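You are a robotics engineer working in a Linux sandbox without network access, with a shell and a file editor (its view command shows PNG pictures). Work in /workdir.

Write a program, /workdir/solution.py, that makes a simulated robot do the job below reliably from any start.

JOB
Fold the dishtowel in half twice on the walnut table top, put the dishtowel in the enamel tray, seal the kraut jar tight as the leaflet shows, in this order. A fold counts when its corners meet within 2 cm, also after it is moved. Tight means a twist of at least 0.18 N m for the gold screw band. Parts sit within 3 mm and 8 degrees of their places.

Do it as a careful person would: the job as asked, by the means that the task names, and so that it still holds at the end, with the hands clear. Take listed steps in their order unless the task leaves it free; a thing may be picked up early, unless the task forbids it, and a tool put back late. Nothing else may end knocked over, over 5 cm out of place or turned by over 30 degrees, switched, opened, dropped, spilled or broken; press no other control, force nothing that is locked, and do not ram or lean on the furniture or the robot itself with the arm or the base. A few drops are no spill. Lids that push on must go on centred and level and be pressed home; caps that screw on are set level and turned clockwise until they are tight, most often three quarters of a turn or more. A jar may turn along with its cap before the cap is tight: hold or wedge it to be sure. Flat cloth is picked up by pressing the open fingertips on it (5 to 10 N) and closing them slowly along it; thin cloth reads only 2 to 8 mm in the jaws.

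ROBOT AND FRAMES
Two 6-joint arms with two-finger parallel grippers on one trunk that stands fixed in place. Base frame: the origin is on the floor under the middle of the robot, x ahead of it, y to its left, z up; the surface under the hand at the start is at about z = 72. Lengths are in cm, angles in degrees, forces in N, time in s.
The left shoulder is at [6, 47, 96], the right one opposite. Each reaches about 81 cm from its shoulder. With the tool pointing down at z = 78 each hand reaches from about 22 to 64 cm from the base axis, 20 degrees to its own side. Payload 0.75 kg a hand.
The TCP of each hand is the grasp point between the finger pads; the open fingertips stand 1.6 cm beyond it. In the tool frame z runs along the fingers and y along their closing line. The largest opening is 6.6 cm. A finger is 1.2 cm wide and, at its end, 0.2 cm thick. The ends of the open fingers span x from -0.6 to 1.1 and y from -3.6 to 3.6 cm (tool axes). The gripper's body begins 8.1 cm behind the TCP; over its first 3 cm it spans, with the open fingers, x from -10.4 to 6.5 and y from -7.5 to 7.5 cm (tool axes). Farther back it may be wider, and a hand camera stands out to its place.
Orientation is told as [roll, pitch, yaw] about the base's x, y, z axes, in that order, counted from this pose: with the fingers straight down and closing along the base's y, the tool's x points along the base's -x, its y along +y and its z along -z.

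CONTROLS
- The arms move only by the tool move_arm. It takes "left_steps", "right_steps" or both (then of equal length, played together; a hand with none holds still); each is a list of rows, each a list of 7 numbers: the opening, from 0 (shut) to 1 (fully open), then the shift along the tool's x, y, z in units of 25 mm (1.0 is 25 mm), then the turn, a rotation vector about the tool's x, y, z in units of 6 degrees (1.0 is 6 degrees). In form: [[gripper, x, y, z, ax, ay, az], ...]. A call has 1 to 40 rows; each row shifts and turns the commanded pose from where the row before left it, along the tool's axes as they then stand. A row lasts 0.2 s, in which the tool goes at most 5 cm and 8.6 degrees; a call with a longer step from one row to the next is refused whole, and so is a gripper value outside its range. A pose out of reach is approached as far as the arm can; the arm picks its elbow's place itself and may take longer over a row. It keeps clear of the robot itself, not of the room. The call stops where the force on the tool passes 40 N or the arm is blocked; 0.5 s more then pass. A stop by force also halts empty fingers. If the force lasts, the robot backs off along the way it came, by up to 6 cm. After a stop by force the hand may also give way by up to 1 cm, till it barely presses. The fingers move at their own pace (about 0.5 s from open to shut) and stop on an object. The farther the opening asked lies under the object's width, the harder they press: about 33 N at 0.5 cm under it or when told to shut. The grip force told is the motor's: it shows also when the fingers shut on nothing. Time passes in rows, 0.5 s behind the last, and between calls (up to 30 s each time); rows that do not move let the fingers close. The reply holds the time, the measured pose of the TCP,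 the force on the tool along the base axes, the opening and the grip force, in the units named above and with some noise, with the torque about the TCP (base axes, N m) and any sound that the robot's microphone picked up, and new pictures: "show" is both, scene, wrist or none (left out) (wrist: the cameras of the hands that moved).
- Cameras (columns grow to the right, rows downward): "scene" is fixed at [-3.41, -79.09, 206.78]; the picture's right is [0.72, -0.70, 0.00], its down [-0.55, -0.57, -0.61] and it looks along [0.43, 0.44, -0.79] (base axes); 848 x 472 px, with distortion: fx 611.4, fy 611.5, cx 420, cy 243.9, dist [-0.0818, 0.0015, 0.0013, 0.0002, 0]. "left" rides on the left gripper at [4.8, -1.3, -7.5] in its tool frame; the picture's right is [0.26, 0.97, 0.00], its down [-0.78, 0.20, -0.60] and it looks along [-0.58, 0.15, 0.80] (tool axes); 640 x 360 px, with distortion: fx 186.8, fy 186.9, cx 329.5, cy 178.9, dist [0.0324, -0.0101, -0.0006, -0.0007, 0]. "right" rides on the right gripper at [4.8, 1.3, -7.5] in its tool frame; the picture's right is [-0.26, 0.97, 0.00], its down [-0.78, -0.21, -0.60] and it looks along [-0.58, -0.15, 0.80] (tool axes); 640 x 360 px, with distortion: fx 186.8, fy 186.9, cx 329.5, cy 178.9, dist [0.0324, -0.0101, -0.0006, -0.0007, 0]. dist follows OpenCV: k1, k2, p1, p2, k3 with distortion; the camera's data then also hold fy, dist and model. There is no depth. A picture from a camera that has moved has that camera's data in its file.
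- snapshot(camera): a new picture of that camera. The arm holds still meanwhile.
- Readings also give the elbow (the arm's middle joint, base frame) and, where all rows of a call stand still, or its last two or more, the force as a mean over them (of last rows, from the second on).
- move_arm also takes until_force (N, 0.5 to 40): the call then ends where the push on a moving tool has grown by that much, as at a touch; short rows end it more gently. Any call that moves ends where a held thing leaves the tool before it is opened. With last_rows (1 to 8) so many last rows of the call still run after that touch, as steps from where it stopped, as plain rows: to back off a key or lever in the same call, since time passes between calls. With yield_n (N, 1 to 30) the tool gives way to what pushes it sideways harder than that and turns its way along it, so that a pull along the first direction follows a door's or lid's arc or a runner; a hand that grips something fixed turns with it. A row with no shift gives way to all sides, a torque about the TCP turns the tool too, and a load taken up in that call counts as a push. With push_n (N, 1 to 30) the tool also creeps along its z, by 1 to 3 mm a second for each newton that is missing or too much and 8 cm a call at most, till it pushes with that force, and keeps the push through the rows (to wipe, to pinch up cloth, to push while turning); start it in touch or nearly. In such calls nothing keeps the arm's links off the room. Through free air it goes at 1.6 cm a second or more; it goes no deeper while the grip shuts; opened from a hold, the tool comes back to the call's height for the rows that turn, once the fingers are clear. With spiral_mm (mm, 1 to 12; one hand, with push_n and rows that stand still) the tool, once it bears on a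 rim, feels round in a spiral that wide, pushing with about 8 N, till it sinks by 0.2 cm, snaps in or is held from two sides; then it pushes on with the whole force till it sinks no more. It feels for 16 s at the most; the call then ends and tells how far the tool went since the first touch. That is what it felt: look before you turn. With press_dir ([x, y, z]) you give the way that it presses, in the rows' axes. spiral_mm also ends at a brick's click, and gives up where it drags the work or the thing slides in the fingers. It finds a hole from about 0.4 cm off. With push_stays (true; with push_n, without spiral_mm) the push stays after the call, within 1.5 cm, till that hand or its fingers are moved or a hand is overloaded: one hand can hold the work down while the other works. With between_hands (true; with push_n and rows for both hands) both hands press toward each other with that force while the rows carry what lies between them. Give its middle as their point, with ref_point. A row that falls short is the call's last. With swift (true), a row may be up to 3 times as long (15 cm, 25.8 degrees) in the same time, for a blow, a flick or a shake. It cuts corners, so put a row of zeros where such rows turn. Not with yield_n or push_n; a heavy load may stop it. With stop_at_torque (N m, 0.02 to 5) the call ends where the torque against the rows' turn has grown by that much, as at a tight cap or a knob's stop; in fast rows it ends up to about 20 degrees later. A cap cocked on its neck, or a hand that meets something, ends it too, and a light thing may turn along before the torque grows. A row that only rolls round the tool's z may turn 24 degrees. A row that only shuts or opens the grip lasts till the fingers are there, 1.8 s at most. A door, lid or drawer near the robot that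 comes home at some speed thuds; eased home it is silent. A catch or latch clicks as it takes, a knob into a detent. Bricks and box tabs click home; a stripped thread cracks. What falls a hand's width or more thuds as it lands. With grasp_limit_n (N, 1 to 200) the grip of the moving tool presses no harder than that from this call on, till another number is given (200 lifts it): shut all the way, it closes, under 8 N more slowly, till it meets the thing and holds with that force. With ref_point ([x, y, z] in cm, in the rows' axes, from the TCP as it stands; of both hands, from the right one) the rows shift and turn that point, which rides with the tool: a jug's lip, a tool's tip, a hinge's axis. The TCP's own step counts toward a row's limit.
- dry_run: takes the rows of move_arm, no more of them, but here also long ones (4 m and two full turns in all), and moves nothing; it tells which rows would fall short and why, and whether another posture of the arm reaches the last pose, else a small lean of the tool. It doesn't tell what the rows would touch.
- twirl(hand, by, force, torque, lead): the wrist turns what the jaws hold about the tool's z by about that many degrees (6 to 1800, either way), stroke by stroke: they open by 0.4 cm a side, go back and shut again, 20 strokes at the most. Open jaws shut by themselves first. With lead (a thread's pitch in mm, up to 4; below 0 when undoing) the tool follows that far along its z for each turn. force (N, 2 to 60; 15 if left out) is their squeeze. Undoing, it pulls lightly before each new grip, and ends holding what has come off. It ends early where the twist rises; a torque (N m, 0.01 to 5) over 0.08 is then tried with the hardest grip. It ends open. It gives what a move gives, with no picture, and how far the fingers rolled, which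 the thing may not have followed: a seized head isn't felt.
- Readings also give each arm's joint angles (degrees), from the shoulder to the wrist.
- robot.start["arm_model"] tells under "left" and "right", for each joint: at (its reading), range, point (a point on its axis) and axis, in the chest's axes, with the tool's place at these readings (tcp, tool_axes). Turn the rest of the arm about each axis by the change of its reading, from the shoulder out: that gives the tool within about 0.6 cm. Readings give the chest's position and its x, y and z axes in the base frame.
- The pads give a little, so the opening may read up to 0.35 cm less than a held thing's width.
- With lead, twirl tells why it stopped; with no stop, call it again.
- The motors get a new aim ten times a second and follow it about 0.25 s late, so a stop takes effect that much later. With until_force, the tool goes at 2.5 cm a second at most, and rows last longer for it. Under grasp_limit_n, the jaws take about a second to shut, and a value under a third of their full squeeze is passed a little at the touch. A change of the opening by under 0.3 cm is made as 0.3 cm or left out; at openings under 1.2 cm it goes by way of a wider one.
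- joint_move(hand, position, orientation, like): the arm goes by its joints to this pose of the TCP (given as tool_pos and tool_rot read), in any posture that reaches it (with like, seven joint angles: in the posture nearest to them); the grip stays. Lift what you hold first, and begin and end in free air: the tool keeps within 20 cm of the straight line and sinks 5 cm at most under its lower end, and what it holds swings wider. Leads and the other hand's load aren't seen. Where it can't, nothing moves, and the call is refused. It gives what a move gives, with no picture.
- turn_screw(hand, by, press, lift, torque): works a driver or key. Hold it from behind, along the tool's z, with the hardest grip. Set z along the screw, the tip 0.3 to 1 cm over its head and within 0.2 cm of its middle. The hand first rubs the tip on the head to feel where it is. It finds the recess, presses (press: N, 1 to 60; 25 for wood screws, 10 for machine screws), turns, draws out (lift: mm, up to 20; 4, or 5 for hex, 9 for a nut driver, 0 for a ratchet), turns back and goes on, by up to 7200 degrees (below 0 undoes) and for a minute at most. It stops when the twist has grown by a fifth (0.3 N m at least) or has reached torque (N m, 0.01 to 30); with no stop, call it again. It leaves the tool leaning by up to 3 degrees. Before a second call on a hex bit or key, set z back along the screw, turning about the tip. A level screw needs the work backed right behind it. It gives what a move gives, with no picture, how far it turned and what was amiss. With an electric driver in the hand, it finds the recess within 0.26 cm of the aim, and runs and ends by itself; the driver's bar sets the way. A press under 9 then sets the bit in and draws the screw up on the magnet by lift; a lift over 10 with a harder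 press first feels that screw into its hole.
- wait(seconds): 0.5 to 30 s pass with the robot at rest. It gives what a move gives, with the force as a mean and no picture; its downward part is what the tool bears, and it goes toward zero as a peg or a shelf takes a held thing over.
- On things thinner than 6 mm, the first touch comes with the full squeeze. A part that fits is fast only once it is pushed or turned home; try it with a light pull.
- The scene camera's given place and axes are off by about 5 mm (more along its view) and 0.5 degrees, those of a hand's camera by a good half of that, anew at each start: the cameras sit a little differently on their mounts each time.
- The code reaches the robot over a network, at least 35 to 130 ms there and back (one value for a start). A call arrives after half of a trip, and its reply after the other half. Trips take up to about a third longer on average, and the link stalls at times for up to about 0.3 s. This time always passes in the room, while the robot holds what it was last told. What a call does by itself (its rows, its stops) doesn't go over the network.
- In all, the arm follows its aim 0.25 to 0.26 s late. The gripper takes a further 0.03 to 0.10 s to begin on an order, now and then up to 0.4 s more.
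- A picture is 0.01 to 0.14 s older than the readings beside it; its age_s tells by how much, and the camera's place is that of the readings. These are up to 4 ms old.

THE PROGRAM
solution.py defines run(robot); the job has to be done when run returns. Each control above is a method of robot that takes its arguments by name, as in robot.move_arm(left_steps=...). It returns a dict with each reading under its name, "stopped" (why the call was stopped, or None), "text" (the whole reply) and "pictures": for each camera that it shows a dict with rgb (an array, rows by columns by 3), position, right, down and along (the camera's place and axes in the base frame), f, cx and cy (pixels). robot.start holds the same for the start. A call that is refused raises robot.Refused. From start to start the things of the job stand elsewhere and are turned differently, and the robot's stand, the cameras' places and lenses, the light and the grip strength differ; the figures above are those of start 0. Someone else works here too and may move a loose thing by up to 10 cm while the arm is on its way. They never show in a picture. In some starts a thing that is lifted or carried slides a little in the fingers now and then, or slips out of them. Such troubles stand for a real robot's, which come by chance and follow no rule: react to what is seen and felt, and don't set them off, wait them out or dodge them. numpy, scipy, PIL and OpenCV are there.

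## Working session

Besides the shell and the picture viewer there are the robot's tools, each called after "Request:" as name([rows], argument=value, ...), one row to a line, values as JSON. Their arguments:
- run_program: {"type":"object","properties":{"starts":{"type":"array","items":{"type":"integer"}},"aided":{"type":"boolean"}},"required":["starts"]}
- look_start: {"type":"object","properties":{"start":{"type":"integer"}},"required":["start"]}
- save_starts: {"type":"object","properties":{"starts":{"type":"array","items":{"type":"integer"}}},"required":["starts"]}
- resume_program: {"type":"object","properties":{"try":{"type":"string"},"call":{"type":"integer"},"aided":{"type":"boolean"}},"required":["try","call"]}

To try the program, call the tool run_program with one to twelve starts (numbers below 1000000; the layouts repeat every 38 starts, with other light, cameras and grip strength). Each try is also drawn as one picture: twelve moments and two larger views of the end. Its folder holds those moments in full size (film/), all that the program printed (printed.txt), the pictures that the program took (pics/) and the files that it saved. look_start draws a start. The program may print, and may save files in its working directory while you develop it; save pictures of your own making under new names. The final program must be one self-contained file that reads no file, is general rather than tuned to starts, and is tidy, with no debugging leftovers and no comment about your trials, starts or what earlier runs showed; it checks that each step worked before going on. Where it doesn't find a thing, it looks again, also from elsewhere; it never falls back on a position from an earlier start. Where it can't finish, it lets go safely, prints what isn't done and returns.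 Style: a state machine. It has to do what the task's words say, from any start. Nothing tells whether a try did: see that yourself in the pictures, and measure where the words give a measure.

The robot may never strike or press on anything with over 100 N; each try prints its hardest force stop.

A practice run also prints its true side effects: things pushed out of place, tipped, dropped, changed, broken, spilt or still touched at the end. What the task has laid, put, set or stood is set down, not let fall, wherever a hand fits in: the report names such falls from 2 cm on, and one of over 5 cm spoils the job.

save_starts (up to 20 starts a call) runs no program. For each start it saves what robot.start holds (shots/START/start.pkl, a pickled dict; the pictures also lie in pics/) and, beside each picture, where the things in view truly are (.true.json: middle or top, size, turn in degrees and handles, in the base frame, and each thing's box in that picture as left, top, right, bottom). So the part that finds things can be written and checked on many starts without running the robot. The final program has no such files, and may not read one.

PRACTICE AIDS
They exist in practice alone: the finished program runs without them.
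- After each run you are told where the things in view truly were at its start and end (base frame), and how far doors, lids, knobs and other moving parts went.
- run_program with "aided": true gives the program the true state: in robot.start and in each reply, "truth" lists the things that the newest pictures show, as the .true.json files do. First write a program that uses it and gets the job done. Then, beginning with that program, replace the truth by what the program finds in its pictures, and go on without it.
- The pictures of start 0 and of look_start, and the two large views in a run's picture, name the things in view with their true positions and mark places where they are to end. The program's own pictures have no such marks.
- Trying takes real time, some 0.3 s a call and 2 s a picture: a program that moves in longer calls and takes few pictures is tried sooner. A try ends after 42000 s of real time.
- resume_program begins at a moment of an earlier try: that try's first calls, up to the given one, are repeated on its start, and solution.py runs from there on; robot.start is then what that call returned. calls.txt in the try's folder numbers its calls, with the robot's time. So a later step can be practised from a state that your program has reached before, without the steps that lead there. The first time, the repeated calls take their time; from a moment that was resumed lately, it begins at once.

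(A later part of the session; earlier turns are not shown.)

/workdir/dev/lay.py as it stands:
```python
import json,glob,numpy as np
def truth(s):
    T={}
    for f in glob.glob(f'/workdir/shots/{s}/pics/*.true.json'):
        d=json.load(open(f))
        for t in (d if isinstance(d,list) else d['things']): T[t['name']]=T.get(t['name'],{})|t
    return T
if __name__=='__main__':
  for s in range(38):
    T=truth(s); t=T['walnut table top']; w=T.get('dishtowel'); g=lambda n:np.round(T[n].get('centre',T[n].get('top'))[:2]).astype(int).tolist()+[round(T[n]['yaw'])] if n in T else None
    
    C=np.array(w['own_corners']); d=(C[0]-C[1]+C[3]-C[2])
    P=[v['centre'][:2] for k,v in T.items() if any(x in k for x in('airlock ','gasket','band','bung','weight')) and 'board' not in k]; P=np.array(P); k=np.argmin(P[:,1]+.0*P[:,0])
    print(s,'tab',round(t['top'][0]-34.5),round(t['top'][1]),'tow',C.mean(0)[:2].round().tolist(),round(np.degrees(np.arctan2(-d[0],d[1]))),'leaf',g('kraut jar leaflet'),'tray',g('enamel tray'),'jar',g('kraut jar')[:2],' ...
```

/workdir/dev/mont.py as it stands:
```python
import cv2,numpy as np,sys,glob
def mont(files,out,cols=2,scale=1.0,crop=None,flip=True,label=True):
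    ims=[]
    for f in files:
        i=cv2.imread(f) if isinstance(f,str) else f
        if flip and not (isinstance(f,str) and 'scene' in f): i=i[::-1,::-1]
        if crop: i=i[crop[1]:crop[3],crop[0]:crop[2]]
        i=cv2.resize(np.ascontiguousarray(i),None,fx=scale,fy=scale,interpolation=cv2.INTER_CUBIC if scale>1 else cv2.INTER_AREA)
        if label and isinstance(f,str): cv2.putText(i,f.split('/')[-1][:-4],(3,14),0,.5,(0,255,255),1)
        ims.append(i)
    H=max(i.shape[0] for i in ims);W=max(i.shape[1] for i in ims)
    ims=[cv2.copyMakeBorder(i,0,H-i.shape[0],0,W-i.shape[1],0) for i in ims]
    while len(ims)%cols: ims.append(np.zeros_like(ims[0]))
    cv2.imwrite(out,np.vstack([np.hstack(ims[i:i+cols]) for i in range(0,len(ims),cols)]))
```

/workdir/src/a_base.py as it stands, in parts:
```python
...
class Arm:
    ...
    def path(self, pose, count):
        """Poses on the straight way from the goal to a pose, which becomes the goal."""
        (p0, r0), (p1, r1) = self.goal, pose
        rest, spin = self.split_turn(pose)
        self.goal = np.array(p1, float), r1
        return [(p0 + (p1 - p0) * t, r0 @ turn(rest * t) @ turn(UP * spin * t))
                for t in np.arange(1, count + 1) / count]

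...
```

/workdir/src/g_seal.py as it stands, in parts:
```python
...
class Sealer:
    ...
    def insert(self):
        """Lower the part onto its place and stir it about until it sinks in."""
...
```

```bash
cd /workdir; export OMP_NUM_THREADS=1; cat > /tmp/a.py <<E
import sys; sys.path.insert(0,'/workdir/dev')
from mont import *
d='/workdir/runs/029_start0/pics/'
mont([d+f'{n:03d}_scene.png' for n in (13,16,17,18,20,21,23,24,25,27,37,38)],'/workdir/v/a.png',4,1.5,crop=(200,130,480,360))
mont([d+f'{n:03d}_right.png' for n in (16,17,18,23,24,27,28,33,36,37,38,39)],'/workdir/v/b.png',3,.85)
E
python3 /tmp/a.py
```

```text
(no output)
```

View /workdir/v/a.png

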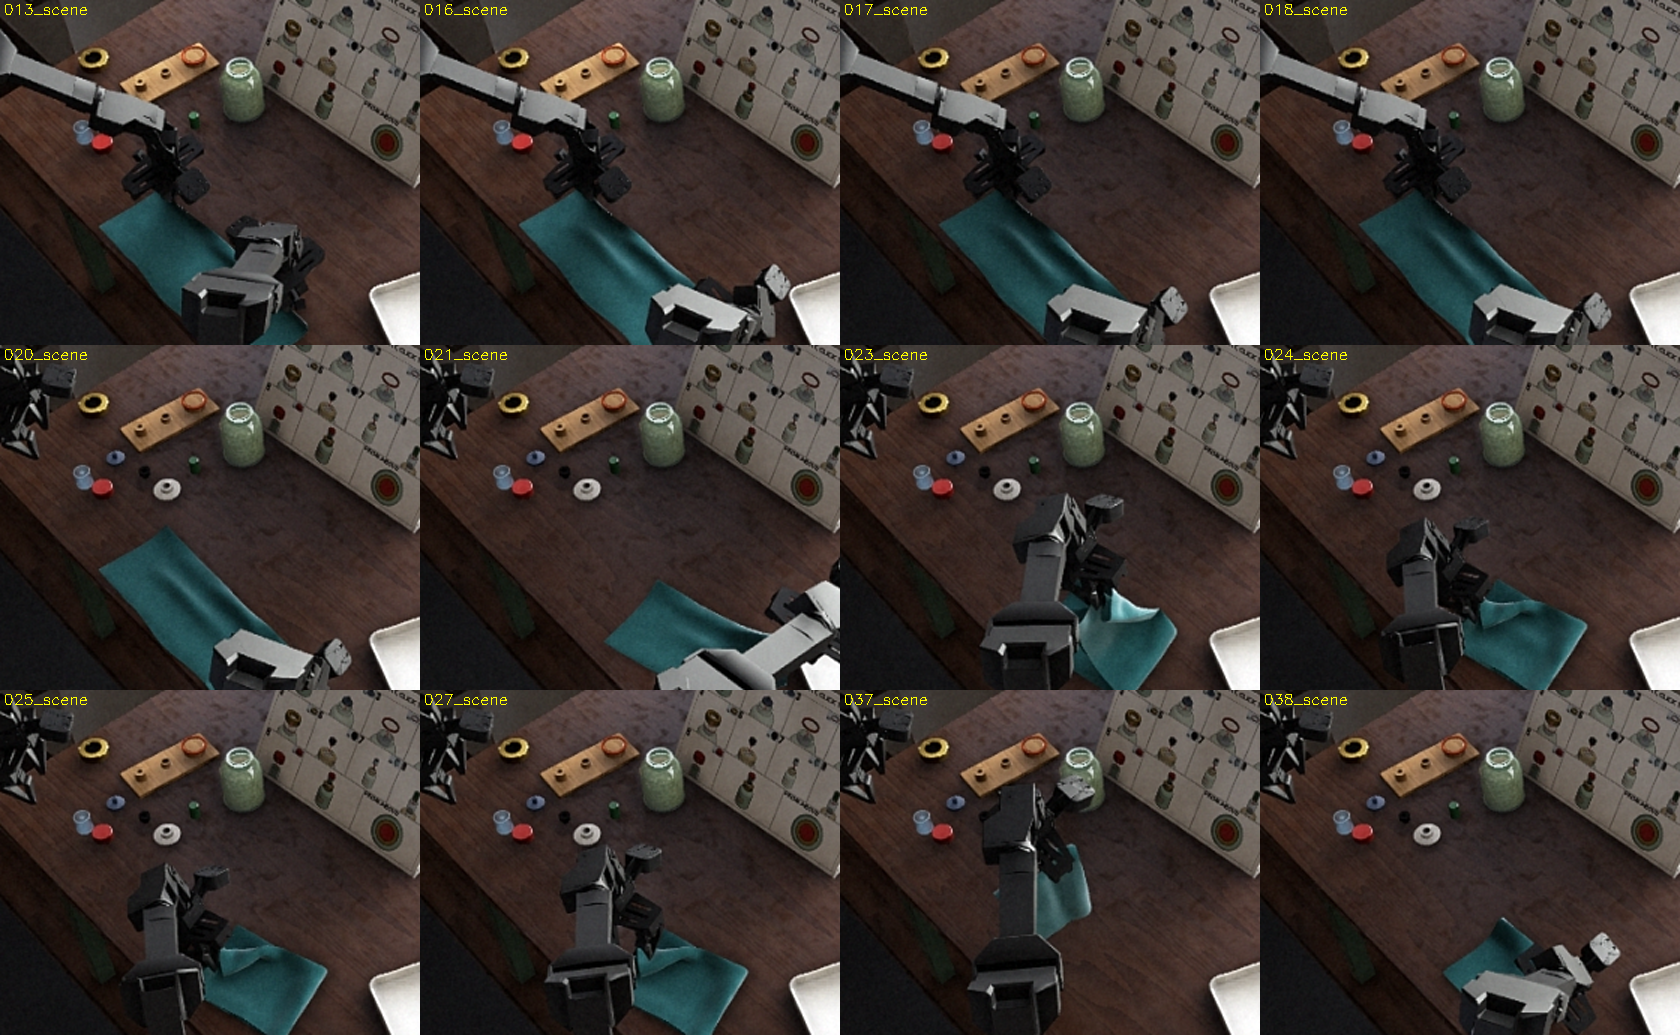

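View /workdir/v/b.png

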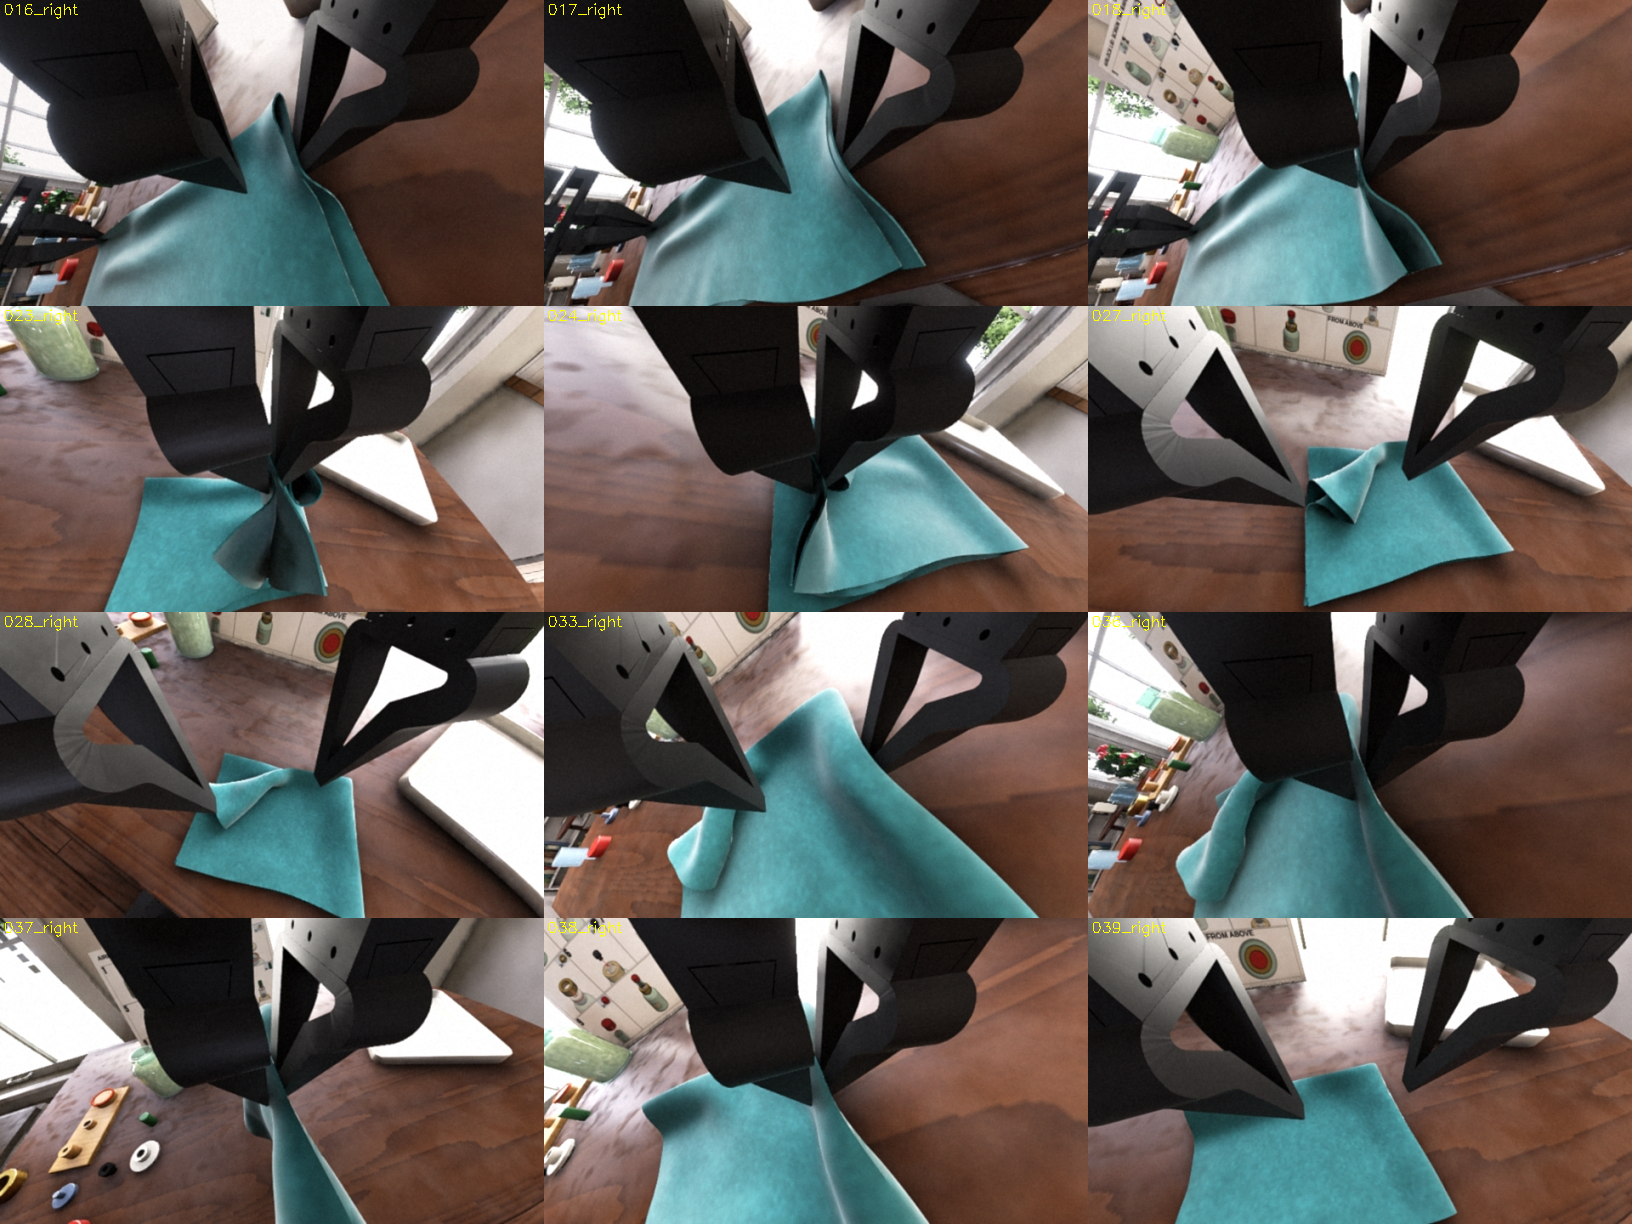

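```bash
cd /workdir; export OMP_NUM_THREADS=1; python3 dev/lay.py | cut -c1-170; cat > /tmp/a.py <<E
import sys; sys.path.insert(0,'/workdir/dev')
from mont import *
import glob
fs=[]
for k in (2,13,14,5):
    f=sorted(glob.glob(f'/workdir/runs/029_start{k}/pics/*_right.png'))[1:]
    fs+=f[:3]
mont(fs,'/workdir/v/b.png',3,.8)
E
python3 /tmp/a.py
```

```text
0 tab 30 -3 tow [51.0, -5.0] 0 leaf None tray [62, -42, -114] jar [68, 20] part [51.0, 23.0]
1 tab 30 -3 tow [51.0, -5.0] 0 leaf None tray [59, -41, -93] jar [65, 22] part [35.0, 14.0]
2 tab 24 -8 tow [44.0, -9.0] -3 leaf None tray [51, -46, -73] jar [62, 20] part [45.0, 16.0]
3 tab 24 2 tow [46.0, 0.0] 0 leaf None tray [51, -34, -96] jar [51, 30] part [62.0, 26.0]
4 tab 24 2 tow [46.0, 0.0] 0 leaf None tray [53, -38, -89] jar [57, 26] part [35.0, 26.0]
5 tab 24 2 tow [44.0, 0.0] 3 leaf [76, 0, -83] tray None jar [53, 33] part [41.0, 24.0]
6 tab 24 -3 tow [46.0, -6.0] 3 leaf None tray [44, -44, -79] jar [60, 21] part [49.0, 20.0]
7 tab 24 2 tow [43.0, 1.0] -1 leaf None tray [50, -39, -117] jar [49, 30] part [28.0, 26.0]
8 tab 24 -8 tow [49.0, -11.0] 0 leaf None tray [54, -47, -83] jar [62, 20] part [46.0, 12.0]
9 tab 24 2 tow [46.0, 0.0] 0 leaf None tray [54, -39, -70] jar [59, 26] part [37.0, 18.0]
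10 tab 24 -8 tow [46.0, -10.0] 0 leaf None tray [50, -49, -66] jar [44, 17] part [31.0, 18.0]
11 tab 20 -3 tow [41.0, -5.0] 0 leaf [74, -1, -94] tray [53, -42, -64] jar [50, 23] part [33.0, 16.0]
12 tab 20 7 tow [41.0, 5.0] 0 leaf [67, 16, -91] tray [45, -34, -120] jar [49, 31] part [38.0, 32.0]
13 tab 20 -3 tow [41.0, -5.0] 0 leaf None tray None jar [50, 21] part [42.0, 16.0]
14 tab 24 2 tow [47.0, -1.0] 0 leaf None tray [54, -38, -117] jar [50, 29] part [38.0, 24.0]
15 tab 30 -8 tow [51.0, -10.0] 0 leaf None tray None jar [58, 15] part [47.0, 14.0]
16 tab 24 2 tow [48.0, -1.0] 0 leaf None tray None jar [55, 28] part [32.0, 25.0]
17 tab 24 2 tow [47.0, 0.0] -2 leaf [76, 4, -94] tray None jar [57, 26] part [46.0, 24.0]
18 tab 30 7 tow [53.0, 4.0] -2 leaf None tray [61, -35, -111] jar [60, 36] part [72.0, 32.0]
19 tab 24 2 tow [46.0, 0.0] 0 leaf [75, 16, -97] tray [45, -38, -113] jar [56, 26] part [32.0, 22.0]
20 tab 24 7 tow [46.0, 5.0] 0 leaf None tray [46, -32, -106] jar [59, 31] part [46.0, 31.0]
21 tab 20 -3 tow [37.0, -4.0] -4 leaf [75, 7, -87] tray [48, -38, -94] jar [57, 20] part [48.0, 18.0]
22 tab 30 -3 tow [51.0, -5.0] 0 leaf None tray [46, -42, -101] jar [65, 26] part [44.0, 13.0]
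23 tab 24 2 tow [42.0, -0.0] 1 leaf [77, 2, -84] tray [47, -37, -83] jar [59, 28] part [26.0, 24.0]
24 tab 30 2 tow [51.0, 0.0] 0 leaf None tray None jar [57, 29] part [42.0, 26.0]
25 tab 24 2 tow [43.0, -1.0] 0 leaf None tray [54, -38, -100] jar [57, 26] part [39.0, 25.0]
26 tab 24 -8 tow [46.0, -10.0] 0 leaf None tray [53, -46, -88] jar [52, 22] part [35.0, 12.0]
27 tab 24 -8 tow [46.0, -10.0] 0 leaf None tray [56, -48, -69] jar [61, 22] part [56.0, 12.0]
28 tab 30 -3 tow [51.0, -5.0] 0 leaf None tray [62, -43, -120] jar [65, 25] part [52.0, 19.0]
29 tab 20 7 tow [41.0, 5.0] 0 leaf [75, 8, -93] tray [51, -31, -100] jar [57, 34] part [34.0, 18.0]
30 tab 24 2 tow [46.0, 0.0] 0 leaf None tray [42, -37, -108] jar [53, 25] part [41.0, 22.0]
31 tab 20 -3 tow [46.0, -5.0] 3 leaf None tray [50, -42, -109] jar [49, 20] part [59.0, 14.0]
32 tab 24 -8 tow [46.0, -10.0] 0 leaf None tray [54, -48, -115] jar [60, 20] part [52.0, 9.0]
33 tab 24 2 tow [50.0, -1.0] -2 leaf None tray [59, -36, -113] jar [55, 26] part [65.0, 22.0]
34 tab 30 -8 tow [51.0, -10.0] 0 leaf None tray None jar [60, 23] part [41.0, 16.0]
35 tab 24 -8 tow [42.0, -10.0] 1 leaf None tray [42, -46, -80] jar [54, 16] part [32.0, 13.0]
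36 tab 24 2 tow [41.0, -1.0] -1 leaf [76, -2, -91] tray [55, -40, -87] jar [58, 26] part [38.0, 26.0]
37 tab 24 7 tow [46.0, 5.0] 0 leaf None tray [54, -29, -83] jar [60, 36] part [43.0, 24.0]
```

View /workdir/v/b.png

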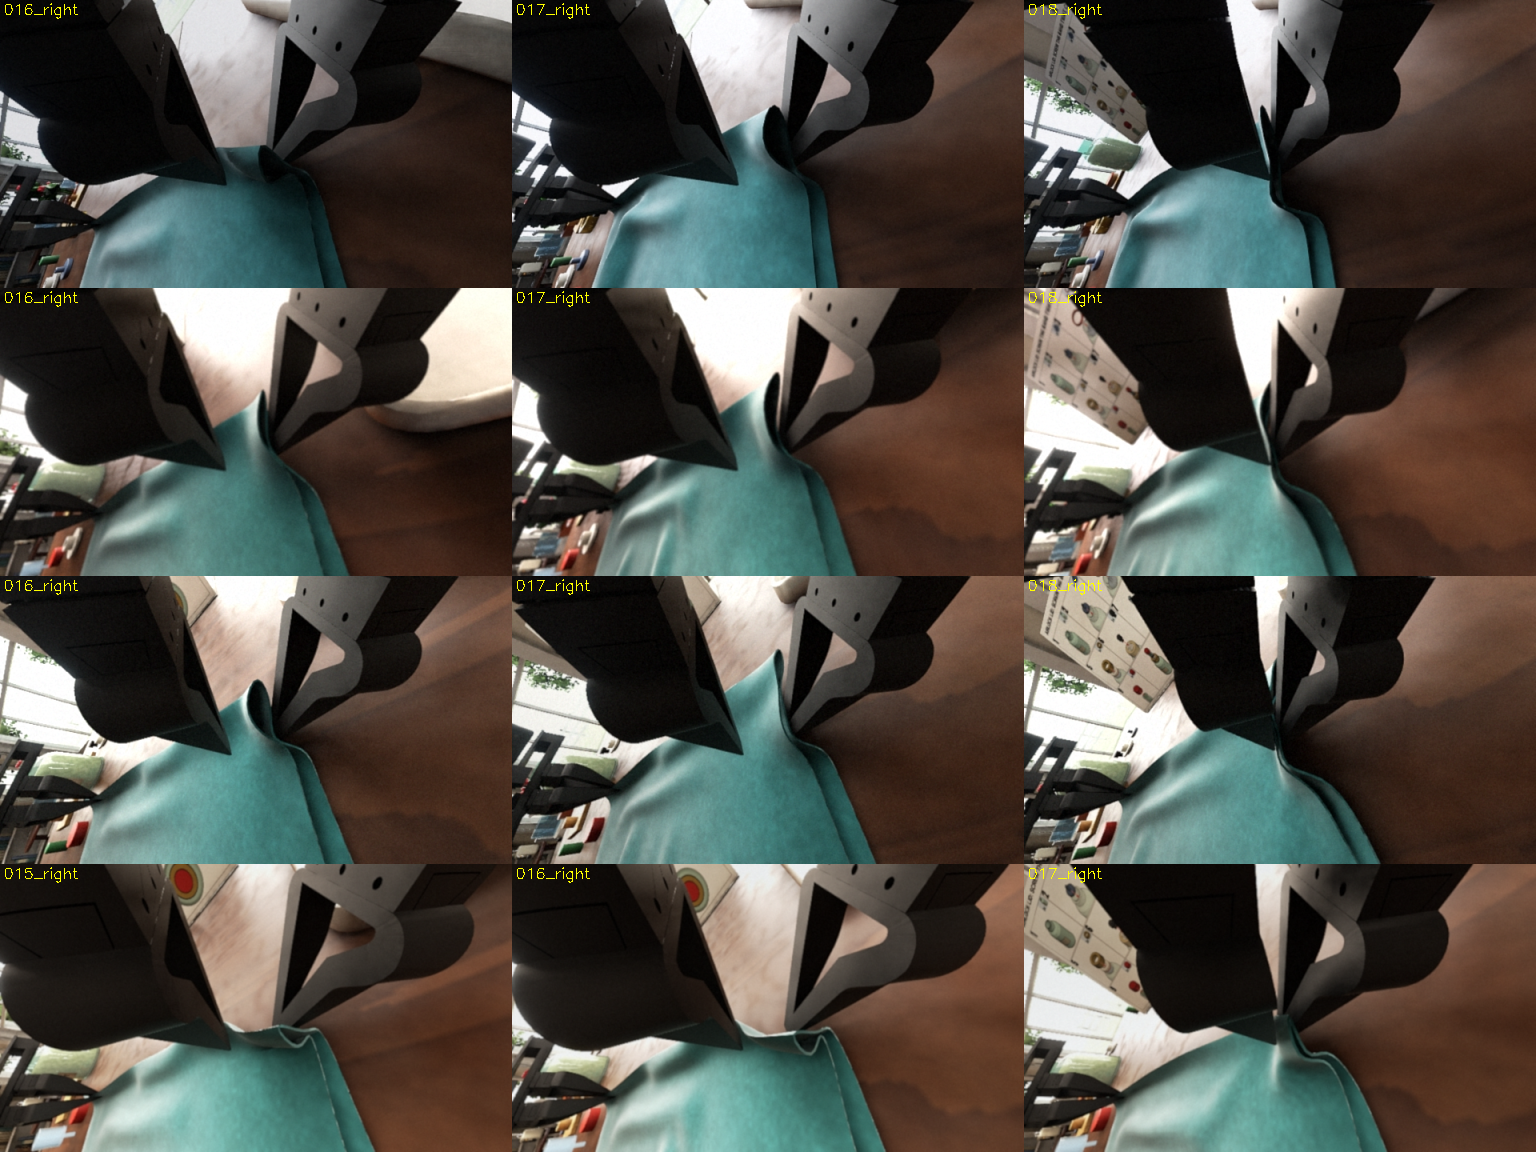

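```bash
cd /workdir; cat src/a_base.py src/c_rig.py
```

```text
"""Fold a dishtowel twice, lay it in the tray, and seal the kraut jar with its airlock lid.

Lengths are in cm and angles in degrees. A pose is a pair (position, axes as columns).
"""
import functools
import itertools

import cv2
import numpy as np
from scipy import ndimage, optimize, sparse

X, Y, UP = np.eye(3)
TABLE = 72.0
FINGER = 1.6        # from the TCP to the fingertips
JAWS = 6.6          # largest opening
JOINTS = [0, 1, 3, 4, 5, 6]
POINTING_DOWN = np.diag([-1.0, 1.0, -1.0])
FINGER_SECTIONS = np.array([        # corners of a finger's cross sections, from its inner face
    [[-half, 0, z], [half, 0, z], [half, thick, z], [-half, thick, z]]
    for z, half, thick in ((1.6, 0.62, 0.25), (0, 0.9, 0.8), (-2.8, 1.5, 2.2), (-3.8, 2.2, 4.0), (-8, 2.4, 4.3))])


class Trouble(Exception):
    """A step did not work."""


# ---------------------------------------------------------------- geometry

def norm(v):
    return np.linalg.norm(v, axis=-1)


def unit(v):
    v = np.asarray(v, float)
    return v / np.maximum(norm(v), 1e-12)[..., None]


def turn(vector):
    """Rotation matrix of a rotation vector."""
    return cv2.Rodrigues(np.radians(np.asarray(vector, float)))[0]


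def turn_of(matrix):
    """Rotation vector of a rotation matrix."""
    half = (matrix - matrix.T)[[2, 0, 1], [1, 2, 0]] / 2
    cosine = (np.trace(matrix) - 1) / 2
    if cosine < -0.99:
        return np.degrees(cv2.Rodrigues(np.ascontiguousarray(matrix))[0].ravel())
    return unit(half) * np.degrees(np.arctan2(norm(half), cosine))


def angle(a, b):
    return np.degrees(np.arccos(np.clip(np.sum(unit(a) * unit(b), -1), -1, 1)))


def swing(a, b):
    """The smallest rotation that takes direction a to direction b."""
    return turn(unit(np.cross(a, b) + 1e-9 * Y) * angle(a, b))


def bearing(v):
    return np.degrees(np.arctan2(v[1], v[0]))


def toward(heading):
    return turn(UP * heading) @ X


def wrap(degrees, period=360):
    return (degrees + period / 2) % period - period / 2


def at_height(point, z):
    return np.array([point[0], point[1], z], float)


def tool_axes(heading, tilt=0.0, roll=0.0):
    """Fingers down with the camera behind them, then tipped forward along the heading."""
    return turn(UP * heading) @ turn(-Y * tilt) @ turn(X * roll) @ POINTING_DOWN


def grid(low, high, step, z):
    """Points over a rectangle of the plane at height z, x along the rows and y along the columns."""
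    xs, ys = (np.arange(low[k], high[k], step) for k in (0, 1))
    return np.stack(np.meshgrid(xs, ys, [z], indexing="ij"), -1)[:, :, 0]


def box_distance(beyond):
    """Signed distance from a box, given how far points lie beyond its faces."""
    return norm(np.maximum(beyond, 0)) + np.minimum(beyond.max(-1), 0)


def raised(pose, height):
    return pose[0] + UP * height, pose[1]


def cross_matrix(v):
    return np.cross(np.eye(3), v[..., None, :])


# ---------------------------------------------------------------- arms

class Arm:
    """Kinematics of one arm, with its calibration and an estimate of its joints' friction.

    A joint moves only once its command leads it by more than its friction holds. The lead
    needed is the middle of that dead band plus or minus its half width; both are tracked.
    """

    STIFFNESS = np.array([300.0, 300, 300, 60, 60, 60])     # N cm per degree
    HALF_BAND = np.array([0.16, 0.0, 0.45, 0.18, 0.25, 0.16])
    FINE_GAIN = np.array([4.0, 22, 6, 2, 2.5, 1.5])         # lead per degree still to go

    def __init__(self, name, reading):
        self.name = name
        model = reading["arm_model"][name]
        chest = np.round(reading["chest position"], 1)
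        self.home = np.array(model["at"])[JOINTS]
        self.limits = np.array(model["range"])[JOINTS]
        self.pivots = np.array(model["point"])[JOINTS] + chest
        self.hinges = unit(np.array(model["axis"])[JOINTS])
        self.tool = np.array(model["tcp"]) + chest, turn(turn_of(np.array(model["tool_axes"]).T))
        self.shoulder = self.pivots[1]
        self.hand = np.sign(self.hinges[0, 2])          # the arms are mirror images
        self.wrist_length = norm(self.tool[0] - self.pivots[4])
        self.span = norm(self.pivots[2] - self.shoulder) + norm(self.pivots[4] - self.pivots[2])
        self.offsets, self.sag, self.white = np.zeros(6), np.zeros(6), np.ones(3)
        self.band = np.zeros((6, 2))
        self.band_doubt = np.tile(np.diag([0.5, 0.04]) ** 2, (6, 1, 1))
        self.read(reading)
        self.opening = self.width
        self.forget_command()
        camera = reading["pictures"][name]
        position, axes = self.command
        self.mount = (axes.T @ (camera["position"] - position), axes.T @ camera_axes(camera))

    def forward(self, q):
        """Tool pose and Jacobian (per degree) for joint angles q."""
        axes, shift, hinges, pivots = np.eye(3), np.zeros(3), [], []
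        for hinge, pivot, change in zip(self.hinges, self.pivots, q - self.home):
            hinges.append(axes @ hinge)
            pivots.append(axes @ pivot + shift)
            step = turn(hinge * change)
            shift = shift + axes @ (pivot - step @ pivot)
            axes = axes @ step
        position, hinges = axes @ self.tool[0] + shift, np.array(hinges)
        levers = np.radians(np.cross(hinges, position - np.array(pivots)))
        return position, axes @ self.tool[1], np.vstack([levers.T, hinges.T])

    def inverse(self, position, axes, q):
        for _ in range(60):
            p, r, jacobian = self.forward(q)
            error = np.r_[position - p, turn_of(axes @ r.T)]
            if np.abs(error).max() < 1e-3:
                break
            step = np.linalg.solve(jacobian.T @ jacobian + 1e-5 * np.eye(6), jacobian.T @ error)
            q = q + step * min(1, 15 / np.abs(step).max())
        return q

    def levers(self, q):
        """Lever of the hand's weight about each joint."""
        _, axes, jacobian = self.forward(q)
        return -np.degrees(jacobian[2]) + np.cross(jacobian[3:].T, 11 * axes[:, 2])[:, 2]

    def true_pose(self, q):
        return self.forward(q + self.offsets + self.sag * self.levers(q))[:2]

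    def joints_for(self, position, axes, near=None):
        """Joint readings at which the tool truly has this pose."""
        if near is None:
            near = np.array([0.0, 15, 90, 0, 70, 0])
            near[0] = self.hand * bearing(position - self.wrist_length * axes[:, 2] - self.shoulder)
            upright = swing(axes[:, 2], -UP) @ axes
            near[5] = wrap(near[0] - self.hand * bearing(-upright[:, 0]))
        q = self.inverse(position, axes, near + self.offsets) - self.offsets
        return q - self.sag * self.levers(q)

    def stretch(self, position, axes):
        """How much the arm lacks of being straight."""
        return self.span - norm(position - self.wrist_length * axes[:, 2] - self.shoulder)

    def reaches(self, position, axes, spare=2.5):
        if self.stretch(position, axes) < spare:
            return False
        q = self.joints_for(position, axes)
        return bool(np.all((q > self.limits[:, 0] + 4) & (q < self.limits[:, 1] - 4)) and abs(q[3]) < 110 and q[4] > 18
                    and norm(self.true_pose(q)[0] - position) < 0.1)

    @property
    def pose(self):
        return self.true_pose(self.q)

    def camera_pose(self, q):
        position, axes = self.true_pose(q)
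        return position + axes @ self.mount[0], axes @ self.mount[1]

    def read(self, reading):
        """Take the joint angles, refined by the tool's pose, whose position has finer digits."""
        roll, pitch, yaw = reading[self.name + "_tool_rot"]
        q = np.array(reading[self.name + "_joint angles"])[JOINTS]
        position, axes, jacobian = self.forward(q)
        error = np.r_[reading[self.name + "_tool_pos"] - position, turn_of(tool_axes(yaw, -pitch, roll) @ axes.T)]
        weighted = jacobian.T * [25, 25, 25, 1, 1, 1]
        self.q = q + np.linalg.solve(weighted @ jacobian + np.eye(6), weighted @ error)
        self.width = reading[self.name + "_gripper_width"]
        self.force = np.array(reading.get(self.name + "_mean force", reading[self.name + "_wrist_force"]))
        self.torque = np.array(reading[self.name + "_wrist_torque"])

    def forget_command(self):
        """The robot has made the measured pose its commanded one."""
        self.aim = self.q.copy()
        self.command = self.forward(self.aim)[:2]
        self.goal, self.push = self.pose, np.zeros(3)
        self.band[:, 0] = 0
        self.band_doubt[:, 0, :] = self.band_doubt[:, :, 0] = 0
        self.band_doubt[:, 0, 0] = 0.3 ** 2

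    def dead_band(self, q):
        load = max(self.levers(q)[1], 10)
        middle = self.band[:, 0] + [0, 0.4 - 0.026 * load, 0.05, 0, -0.05, 0]
        half = self.band[:, 1] + self.HALF_BAND + [0, 0.026 * load, 0, 0, 0, 0]
        return middle, np.maximum(half, 0.03)

    def learn_friction(self, before):
        """Kalman update of the dead bands after a move through free air."""
        middle, half = self.dead_band(self.q)
        travel = min(norm(self.q - before), 40)
        self.band_doubt += np.diag([0.04 + 0.008 * travel, 0.001 * travel]) ** 2
        for j in np.flatnonzero(np.abs(self.stroke) > 0.25):
            row = np.array([1, np.sign(self.stroke[j])])
            surprise = self.farthest[j] - self.q[j] - row[1] * half[j] - middle[j]
            gain = self.band_doubt[j] @ row / (row @ self.band_doubt[j] @ row + 0.08 ** 2)
            self.band[j] += gain * surprise
            self.band_doubt[j] -= np.outer(gain, row @ self.band_doubt[j])
        self.band[:, 0] += 0.5 * (np.abs(self.stroke) <= 0.25) * np.clip(self.wanted - self.q, -0.15, 0.15)

    def error(self):
        """How far the fingers are from their goal."""
        (p0, r0), (p1, r1) = self.pose, self.goal
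        return norm(p1 - p0) + 2 * np.radians(norm(turn_of(r0.T @ r1)))

    def split_turn(self, pose):
        """The turn from the goal to a pose, as a swing and a spin that the wrist's range allows."""
        whole, spin = self.goal[1].T @ pose[1], 0.0
        if norm(turn_of(whole)) > (45 if abs(self.q[5]) < 125 else 8):
            spin = self.hand * (self.joints_for(*pose)[5] - self.joints_for(*self.goal)[5])
        return turn_of(whole @ turn(-UP * spin)), spin

    def turn_to(self, pose):
        rest, spin = self.split_turn(pose)
        return norm(rest + UP * spin)

    def path(self, pose, count):
        """Poses on the straight way from the goal to a pose, which becomes the goal."""
        (p0, r0), (p1, r1) = self.goal, pose
        rest, spin = self.split_turn(pose)
        self.goal = np.array(p1, float), r1
        return [(p0 + (p1 - p0) * t, r0 @ turn(rest * t) @ turn(UP * spin * t))
                for t in np.arange(1, count + 1) / count]

    def row_toward(self, aim, opening):
        """The longest allowed row toward these joint angles."""
        self.aim = aim
        position, axes, _ = self.forward(aim)
        shift = self.command[1].T @ (position - self.command[0])
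        spin = turn_of(self.command[1].T @ axes)
        share = 1 / max(1, norm(shift) / 4.9, norm(spin) / 8.5)
        self.arrived = share == 1
        self.command = self.command[0] + self.command[1] @ shift * share, self.command[1] @ turn(spin * share)
        return [float(np.clip(opening / JAWS, 0, 1)), *(shift * share / 2.5).tolist(), *(spin * share / 6).tolist()]

    def rows(self, poses, openings, pushes):
        """Rows that lead each joint by its friction, and by what makes the tool push as asked."""
        rows, q = [], self.q
        self.wanted, self.stroke = self.q, np.zeros(6)
        for pose, opening, push in zip(poses, openings, pushes):
            q = self.joints_for(*pose, q)
            step = q - self.wanted
            self.stroke = np.where(step * self.stroke < -1e-4, 0, self.stroke) + step
            self.wanted = q
            middle, half = self.dead_band(q)
            lead = middle + half * np.tanh(self.FINE_GAIN * self.stroke / half)
            lead += np.degrees(self.forward(q)[2][:3].T @ push) / self.STIFFNESS
            rows.append(self.row_toward(q + lead, opening))
        while not self.arrived:
            rows.append(self.row_toward(self.aim, self.opening))
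        self.farthest = self.aim
        return rows

    def stirring_rows(self, point, shift, radius, phase):
        """Rows that shift a point of the tool and swing it out and back in a level spiral.

        The motion comes mostly from the wrist, so that the big joints keep pressing down.
        """
        position, _, jacobian = self.forward(self.q)
        ease = np.array([0.3, 0, 0.1, 1, 1, 0])
        motion = jacobian[:3] + np.radians(np.cross(jacobian[3:].T, point - position)).T
        joints = ease[:, None] * np.linalg.pinv(motion * ease)
        centre = self.aim + joints @ shift
        offsets = [radius * np.sin(np.pi * step / 18) ** 0.6 * toward(phase + 55 * step) for step in range(1, 18)]
        return [self.row_toward(centre + joints @ offset, self.opening) for offset in offsets + [np.zeros(3)]]

    def rolling_rows(self, degrees, pace):
        """Rows that turn the last joint alone, clockwise as seen from behind the hand."""
        count, spin = int(np.ceil(abs(degrees) / pace)), turn(UP * degrees)
        self.command, self.goal = (self.command[0], self.command[1] @ spin), (self.goal[0], self.goal[1] @ spin)
        self.aim = self.inverse(*self.command, self.aim + np.eye(6)[5] * self.hand * degrees)
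        return [[float(self.opening / JAWS), 0, 0, 0, 0, 0, float(degrees / count / 6)]] * count

    def resting_row(self):
        """A row that takes the lead off the joints, which would else creep on."""
        return self.row_toward(self.wanted + self.dead_band(self.wanted)[0], self.opening)


# ---------------------------------------------------------------- moving

class Rig:
    """The robot, moved in true poses."""

    def __init__(self, robot):
        self.robot = robot
        self.left, self.right = self.arms = [Arm(name, robot.start) for name in ("left", "right")]
        self.stopped = None

    def call(self, control, **arguments):
        reply = getattr(self.robot, control)(**arguments)
        if "left_tool_pos" in reply:
            for arm in self.arms:
                arm.read(reply)
        return reply

    def look(self, arm):
        return View(self.call("snapshot", camera=arm.name)["pictures"][arm.name], arm)

    def move(self, plans, speed=14.0, free=True, still=0, may_stop=False, **options):
        """Lead each arm in plans through its list of poses, all in step. Returns the reply.

        A pose may carry two more items: the opening to arrive with, and the force to push with.
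        With free set the hands are taken to touch nothing, so that their lag tells of friction.
        """
        tracks = {arm: ([], [], []) for arm in plans}
        for stage in zip(*plans.values()):
            stage = [(way[:2], arm.opening if len(way) < 3 or way[2] is None else way[2], way[3] if len(way) > 3 else 0 * UP)
                     for arm, way in zip(plans, stage)]
            count = int(np.ceil(max(max(norm(pose[0] - arm.goal[0]) / (0.2 * speed), norm(push - arm.push) / 4,
                                        arm.turn_to(pose) / min(6.5, 0.5 * speed + 1), 1)
                                    for arm, (pose, _, push) in zip(plans, stage))))
            for arm, (pose, opening, push) in zip(plans, stage):
                poses, openings, pushes = tracks[arm]
                poses.extend(arm.path(pose, count))
                openings.extend(np.linspace(arm.opening, opening, count + 1)[1:])
                pushes.extend(np.linspace(arm.push, push, count + 1)[1:])
                arm.opening, arm.push = opening, push
        before = {arm: arm.q for arm in plans}
        rows = {arm: arm.rows(*track) for arm, track in tracks.items()}
        total = max(map(len, rows.values())) + still
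        for arm, listed in rows.items():
            listed.extend([[listed[-1][0]] + [0] * 6] * (total - len(listed)))
            if free and still:
                listed.append(arm.resting_row())
        total += bool(free and still)
        show = options.pop("show", None)
        for part in np.array_split(np.arange(total), -(-total // 40)):
            if show and part[-1] == total - 1:
                options["show"] = show
            reply = self.play({arm: [listed[i] for i in part] for arm, listed in rows.items()}, **options)
            if self.stopped:
                break
        if free and not self.stopped:
            for arm in plans:
                arm.learn_friction(before[arm])
        if self.stopped and not may_stop:
            raise Trouble("a move was cut short: " + self.stopped)
        return reply

    def move_and_look(self, plans, **options):
        pictures = self.move(plans, still=1, show="wrist", **options)["pictures"]
        return [View(pictures[arm.name], arm) for arm in plans]

    def play(self, rows, **options):
        """Play ready-made rows for some arms."""
        reply = self.call("move_arm", **{arm.name + "_steps": listed for arm, listed in rows.items()}, **options)
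        self.stopped = reply["stopped"] or next((key for key in reply if "out of reach" in key), None)
        if self.stopped:
            for arm in rows:
                arm.forget_command()
        return reply

    def grip(self, arms, *openings, **options):
        """Take the fingers through these openings while the hands stay as they are."""
        for arm in arms:
            arm.opening = openings[-1]
        return self.play({arm: [[float(opening / JAWS)] + [0] * 6 for opening in openings] for arm in arms}, **options)

    def roll(self, arm, degrees, pace=20, **options):
        return self.play({arm: arm.rolling_rows(degrees, pace)}, **options)

    def settle(self, arms, within=0.05, tries=6):
        """Correct the hands until they are at their goals. Returns the largest error left."""
        for attempt in range(tries + 1):
            errors = [arm.error() for arm in arms]
            off = [arm for arm, error in zip(arms, errors) if error > within]
            if not off or attempt == tries:
                return max(errors)
            self.move({arm: [arm.goal] for arm in off}, still=1)


CALIBRATION_POSES = [       # of the left hand: x, y, z, heading, tilt, roll
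    (33, 16, 98, -25, 15, 0), (38, 15, 91, -40, 15, 10), (46, 16, 89, -50, 5, -10), (48, 20, 90, -10, 5, -14),
    (42, 22, 95, 0, 25, 0), (32, 24, 91, 15, 10, 14), (29, 34, 97, 5, 28, 0), (32, 42, 90, -15, 5, -14),
    (38, 48, 96, -30, 25, 8), (48, 46, 90, -65, 8, 14), (52, 38, 92, -40, 15, -8), (46, 36, 102, -5, 25, 0),
    (44, 32, 90, 35, 5, 0), (38, 28, 100, -20, 5, 0),
]


def survey(rig):
    """Take both hand cameras round the table and return their views."""
    views = []
    for x, y, z, heading, tilt, roll in CALIBRATION_POSES:
        views += rig.move_and_look({arm: [(np.array([x, side * y, z]), tool_axes(side * heading, tilt, side * roll), JAWS)]
                                    for arm, side in ((rig.left, 1), (rig.right, -1))})
    return views
```

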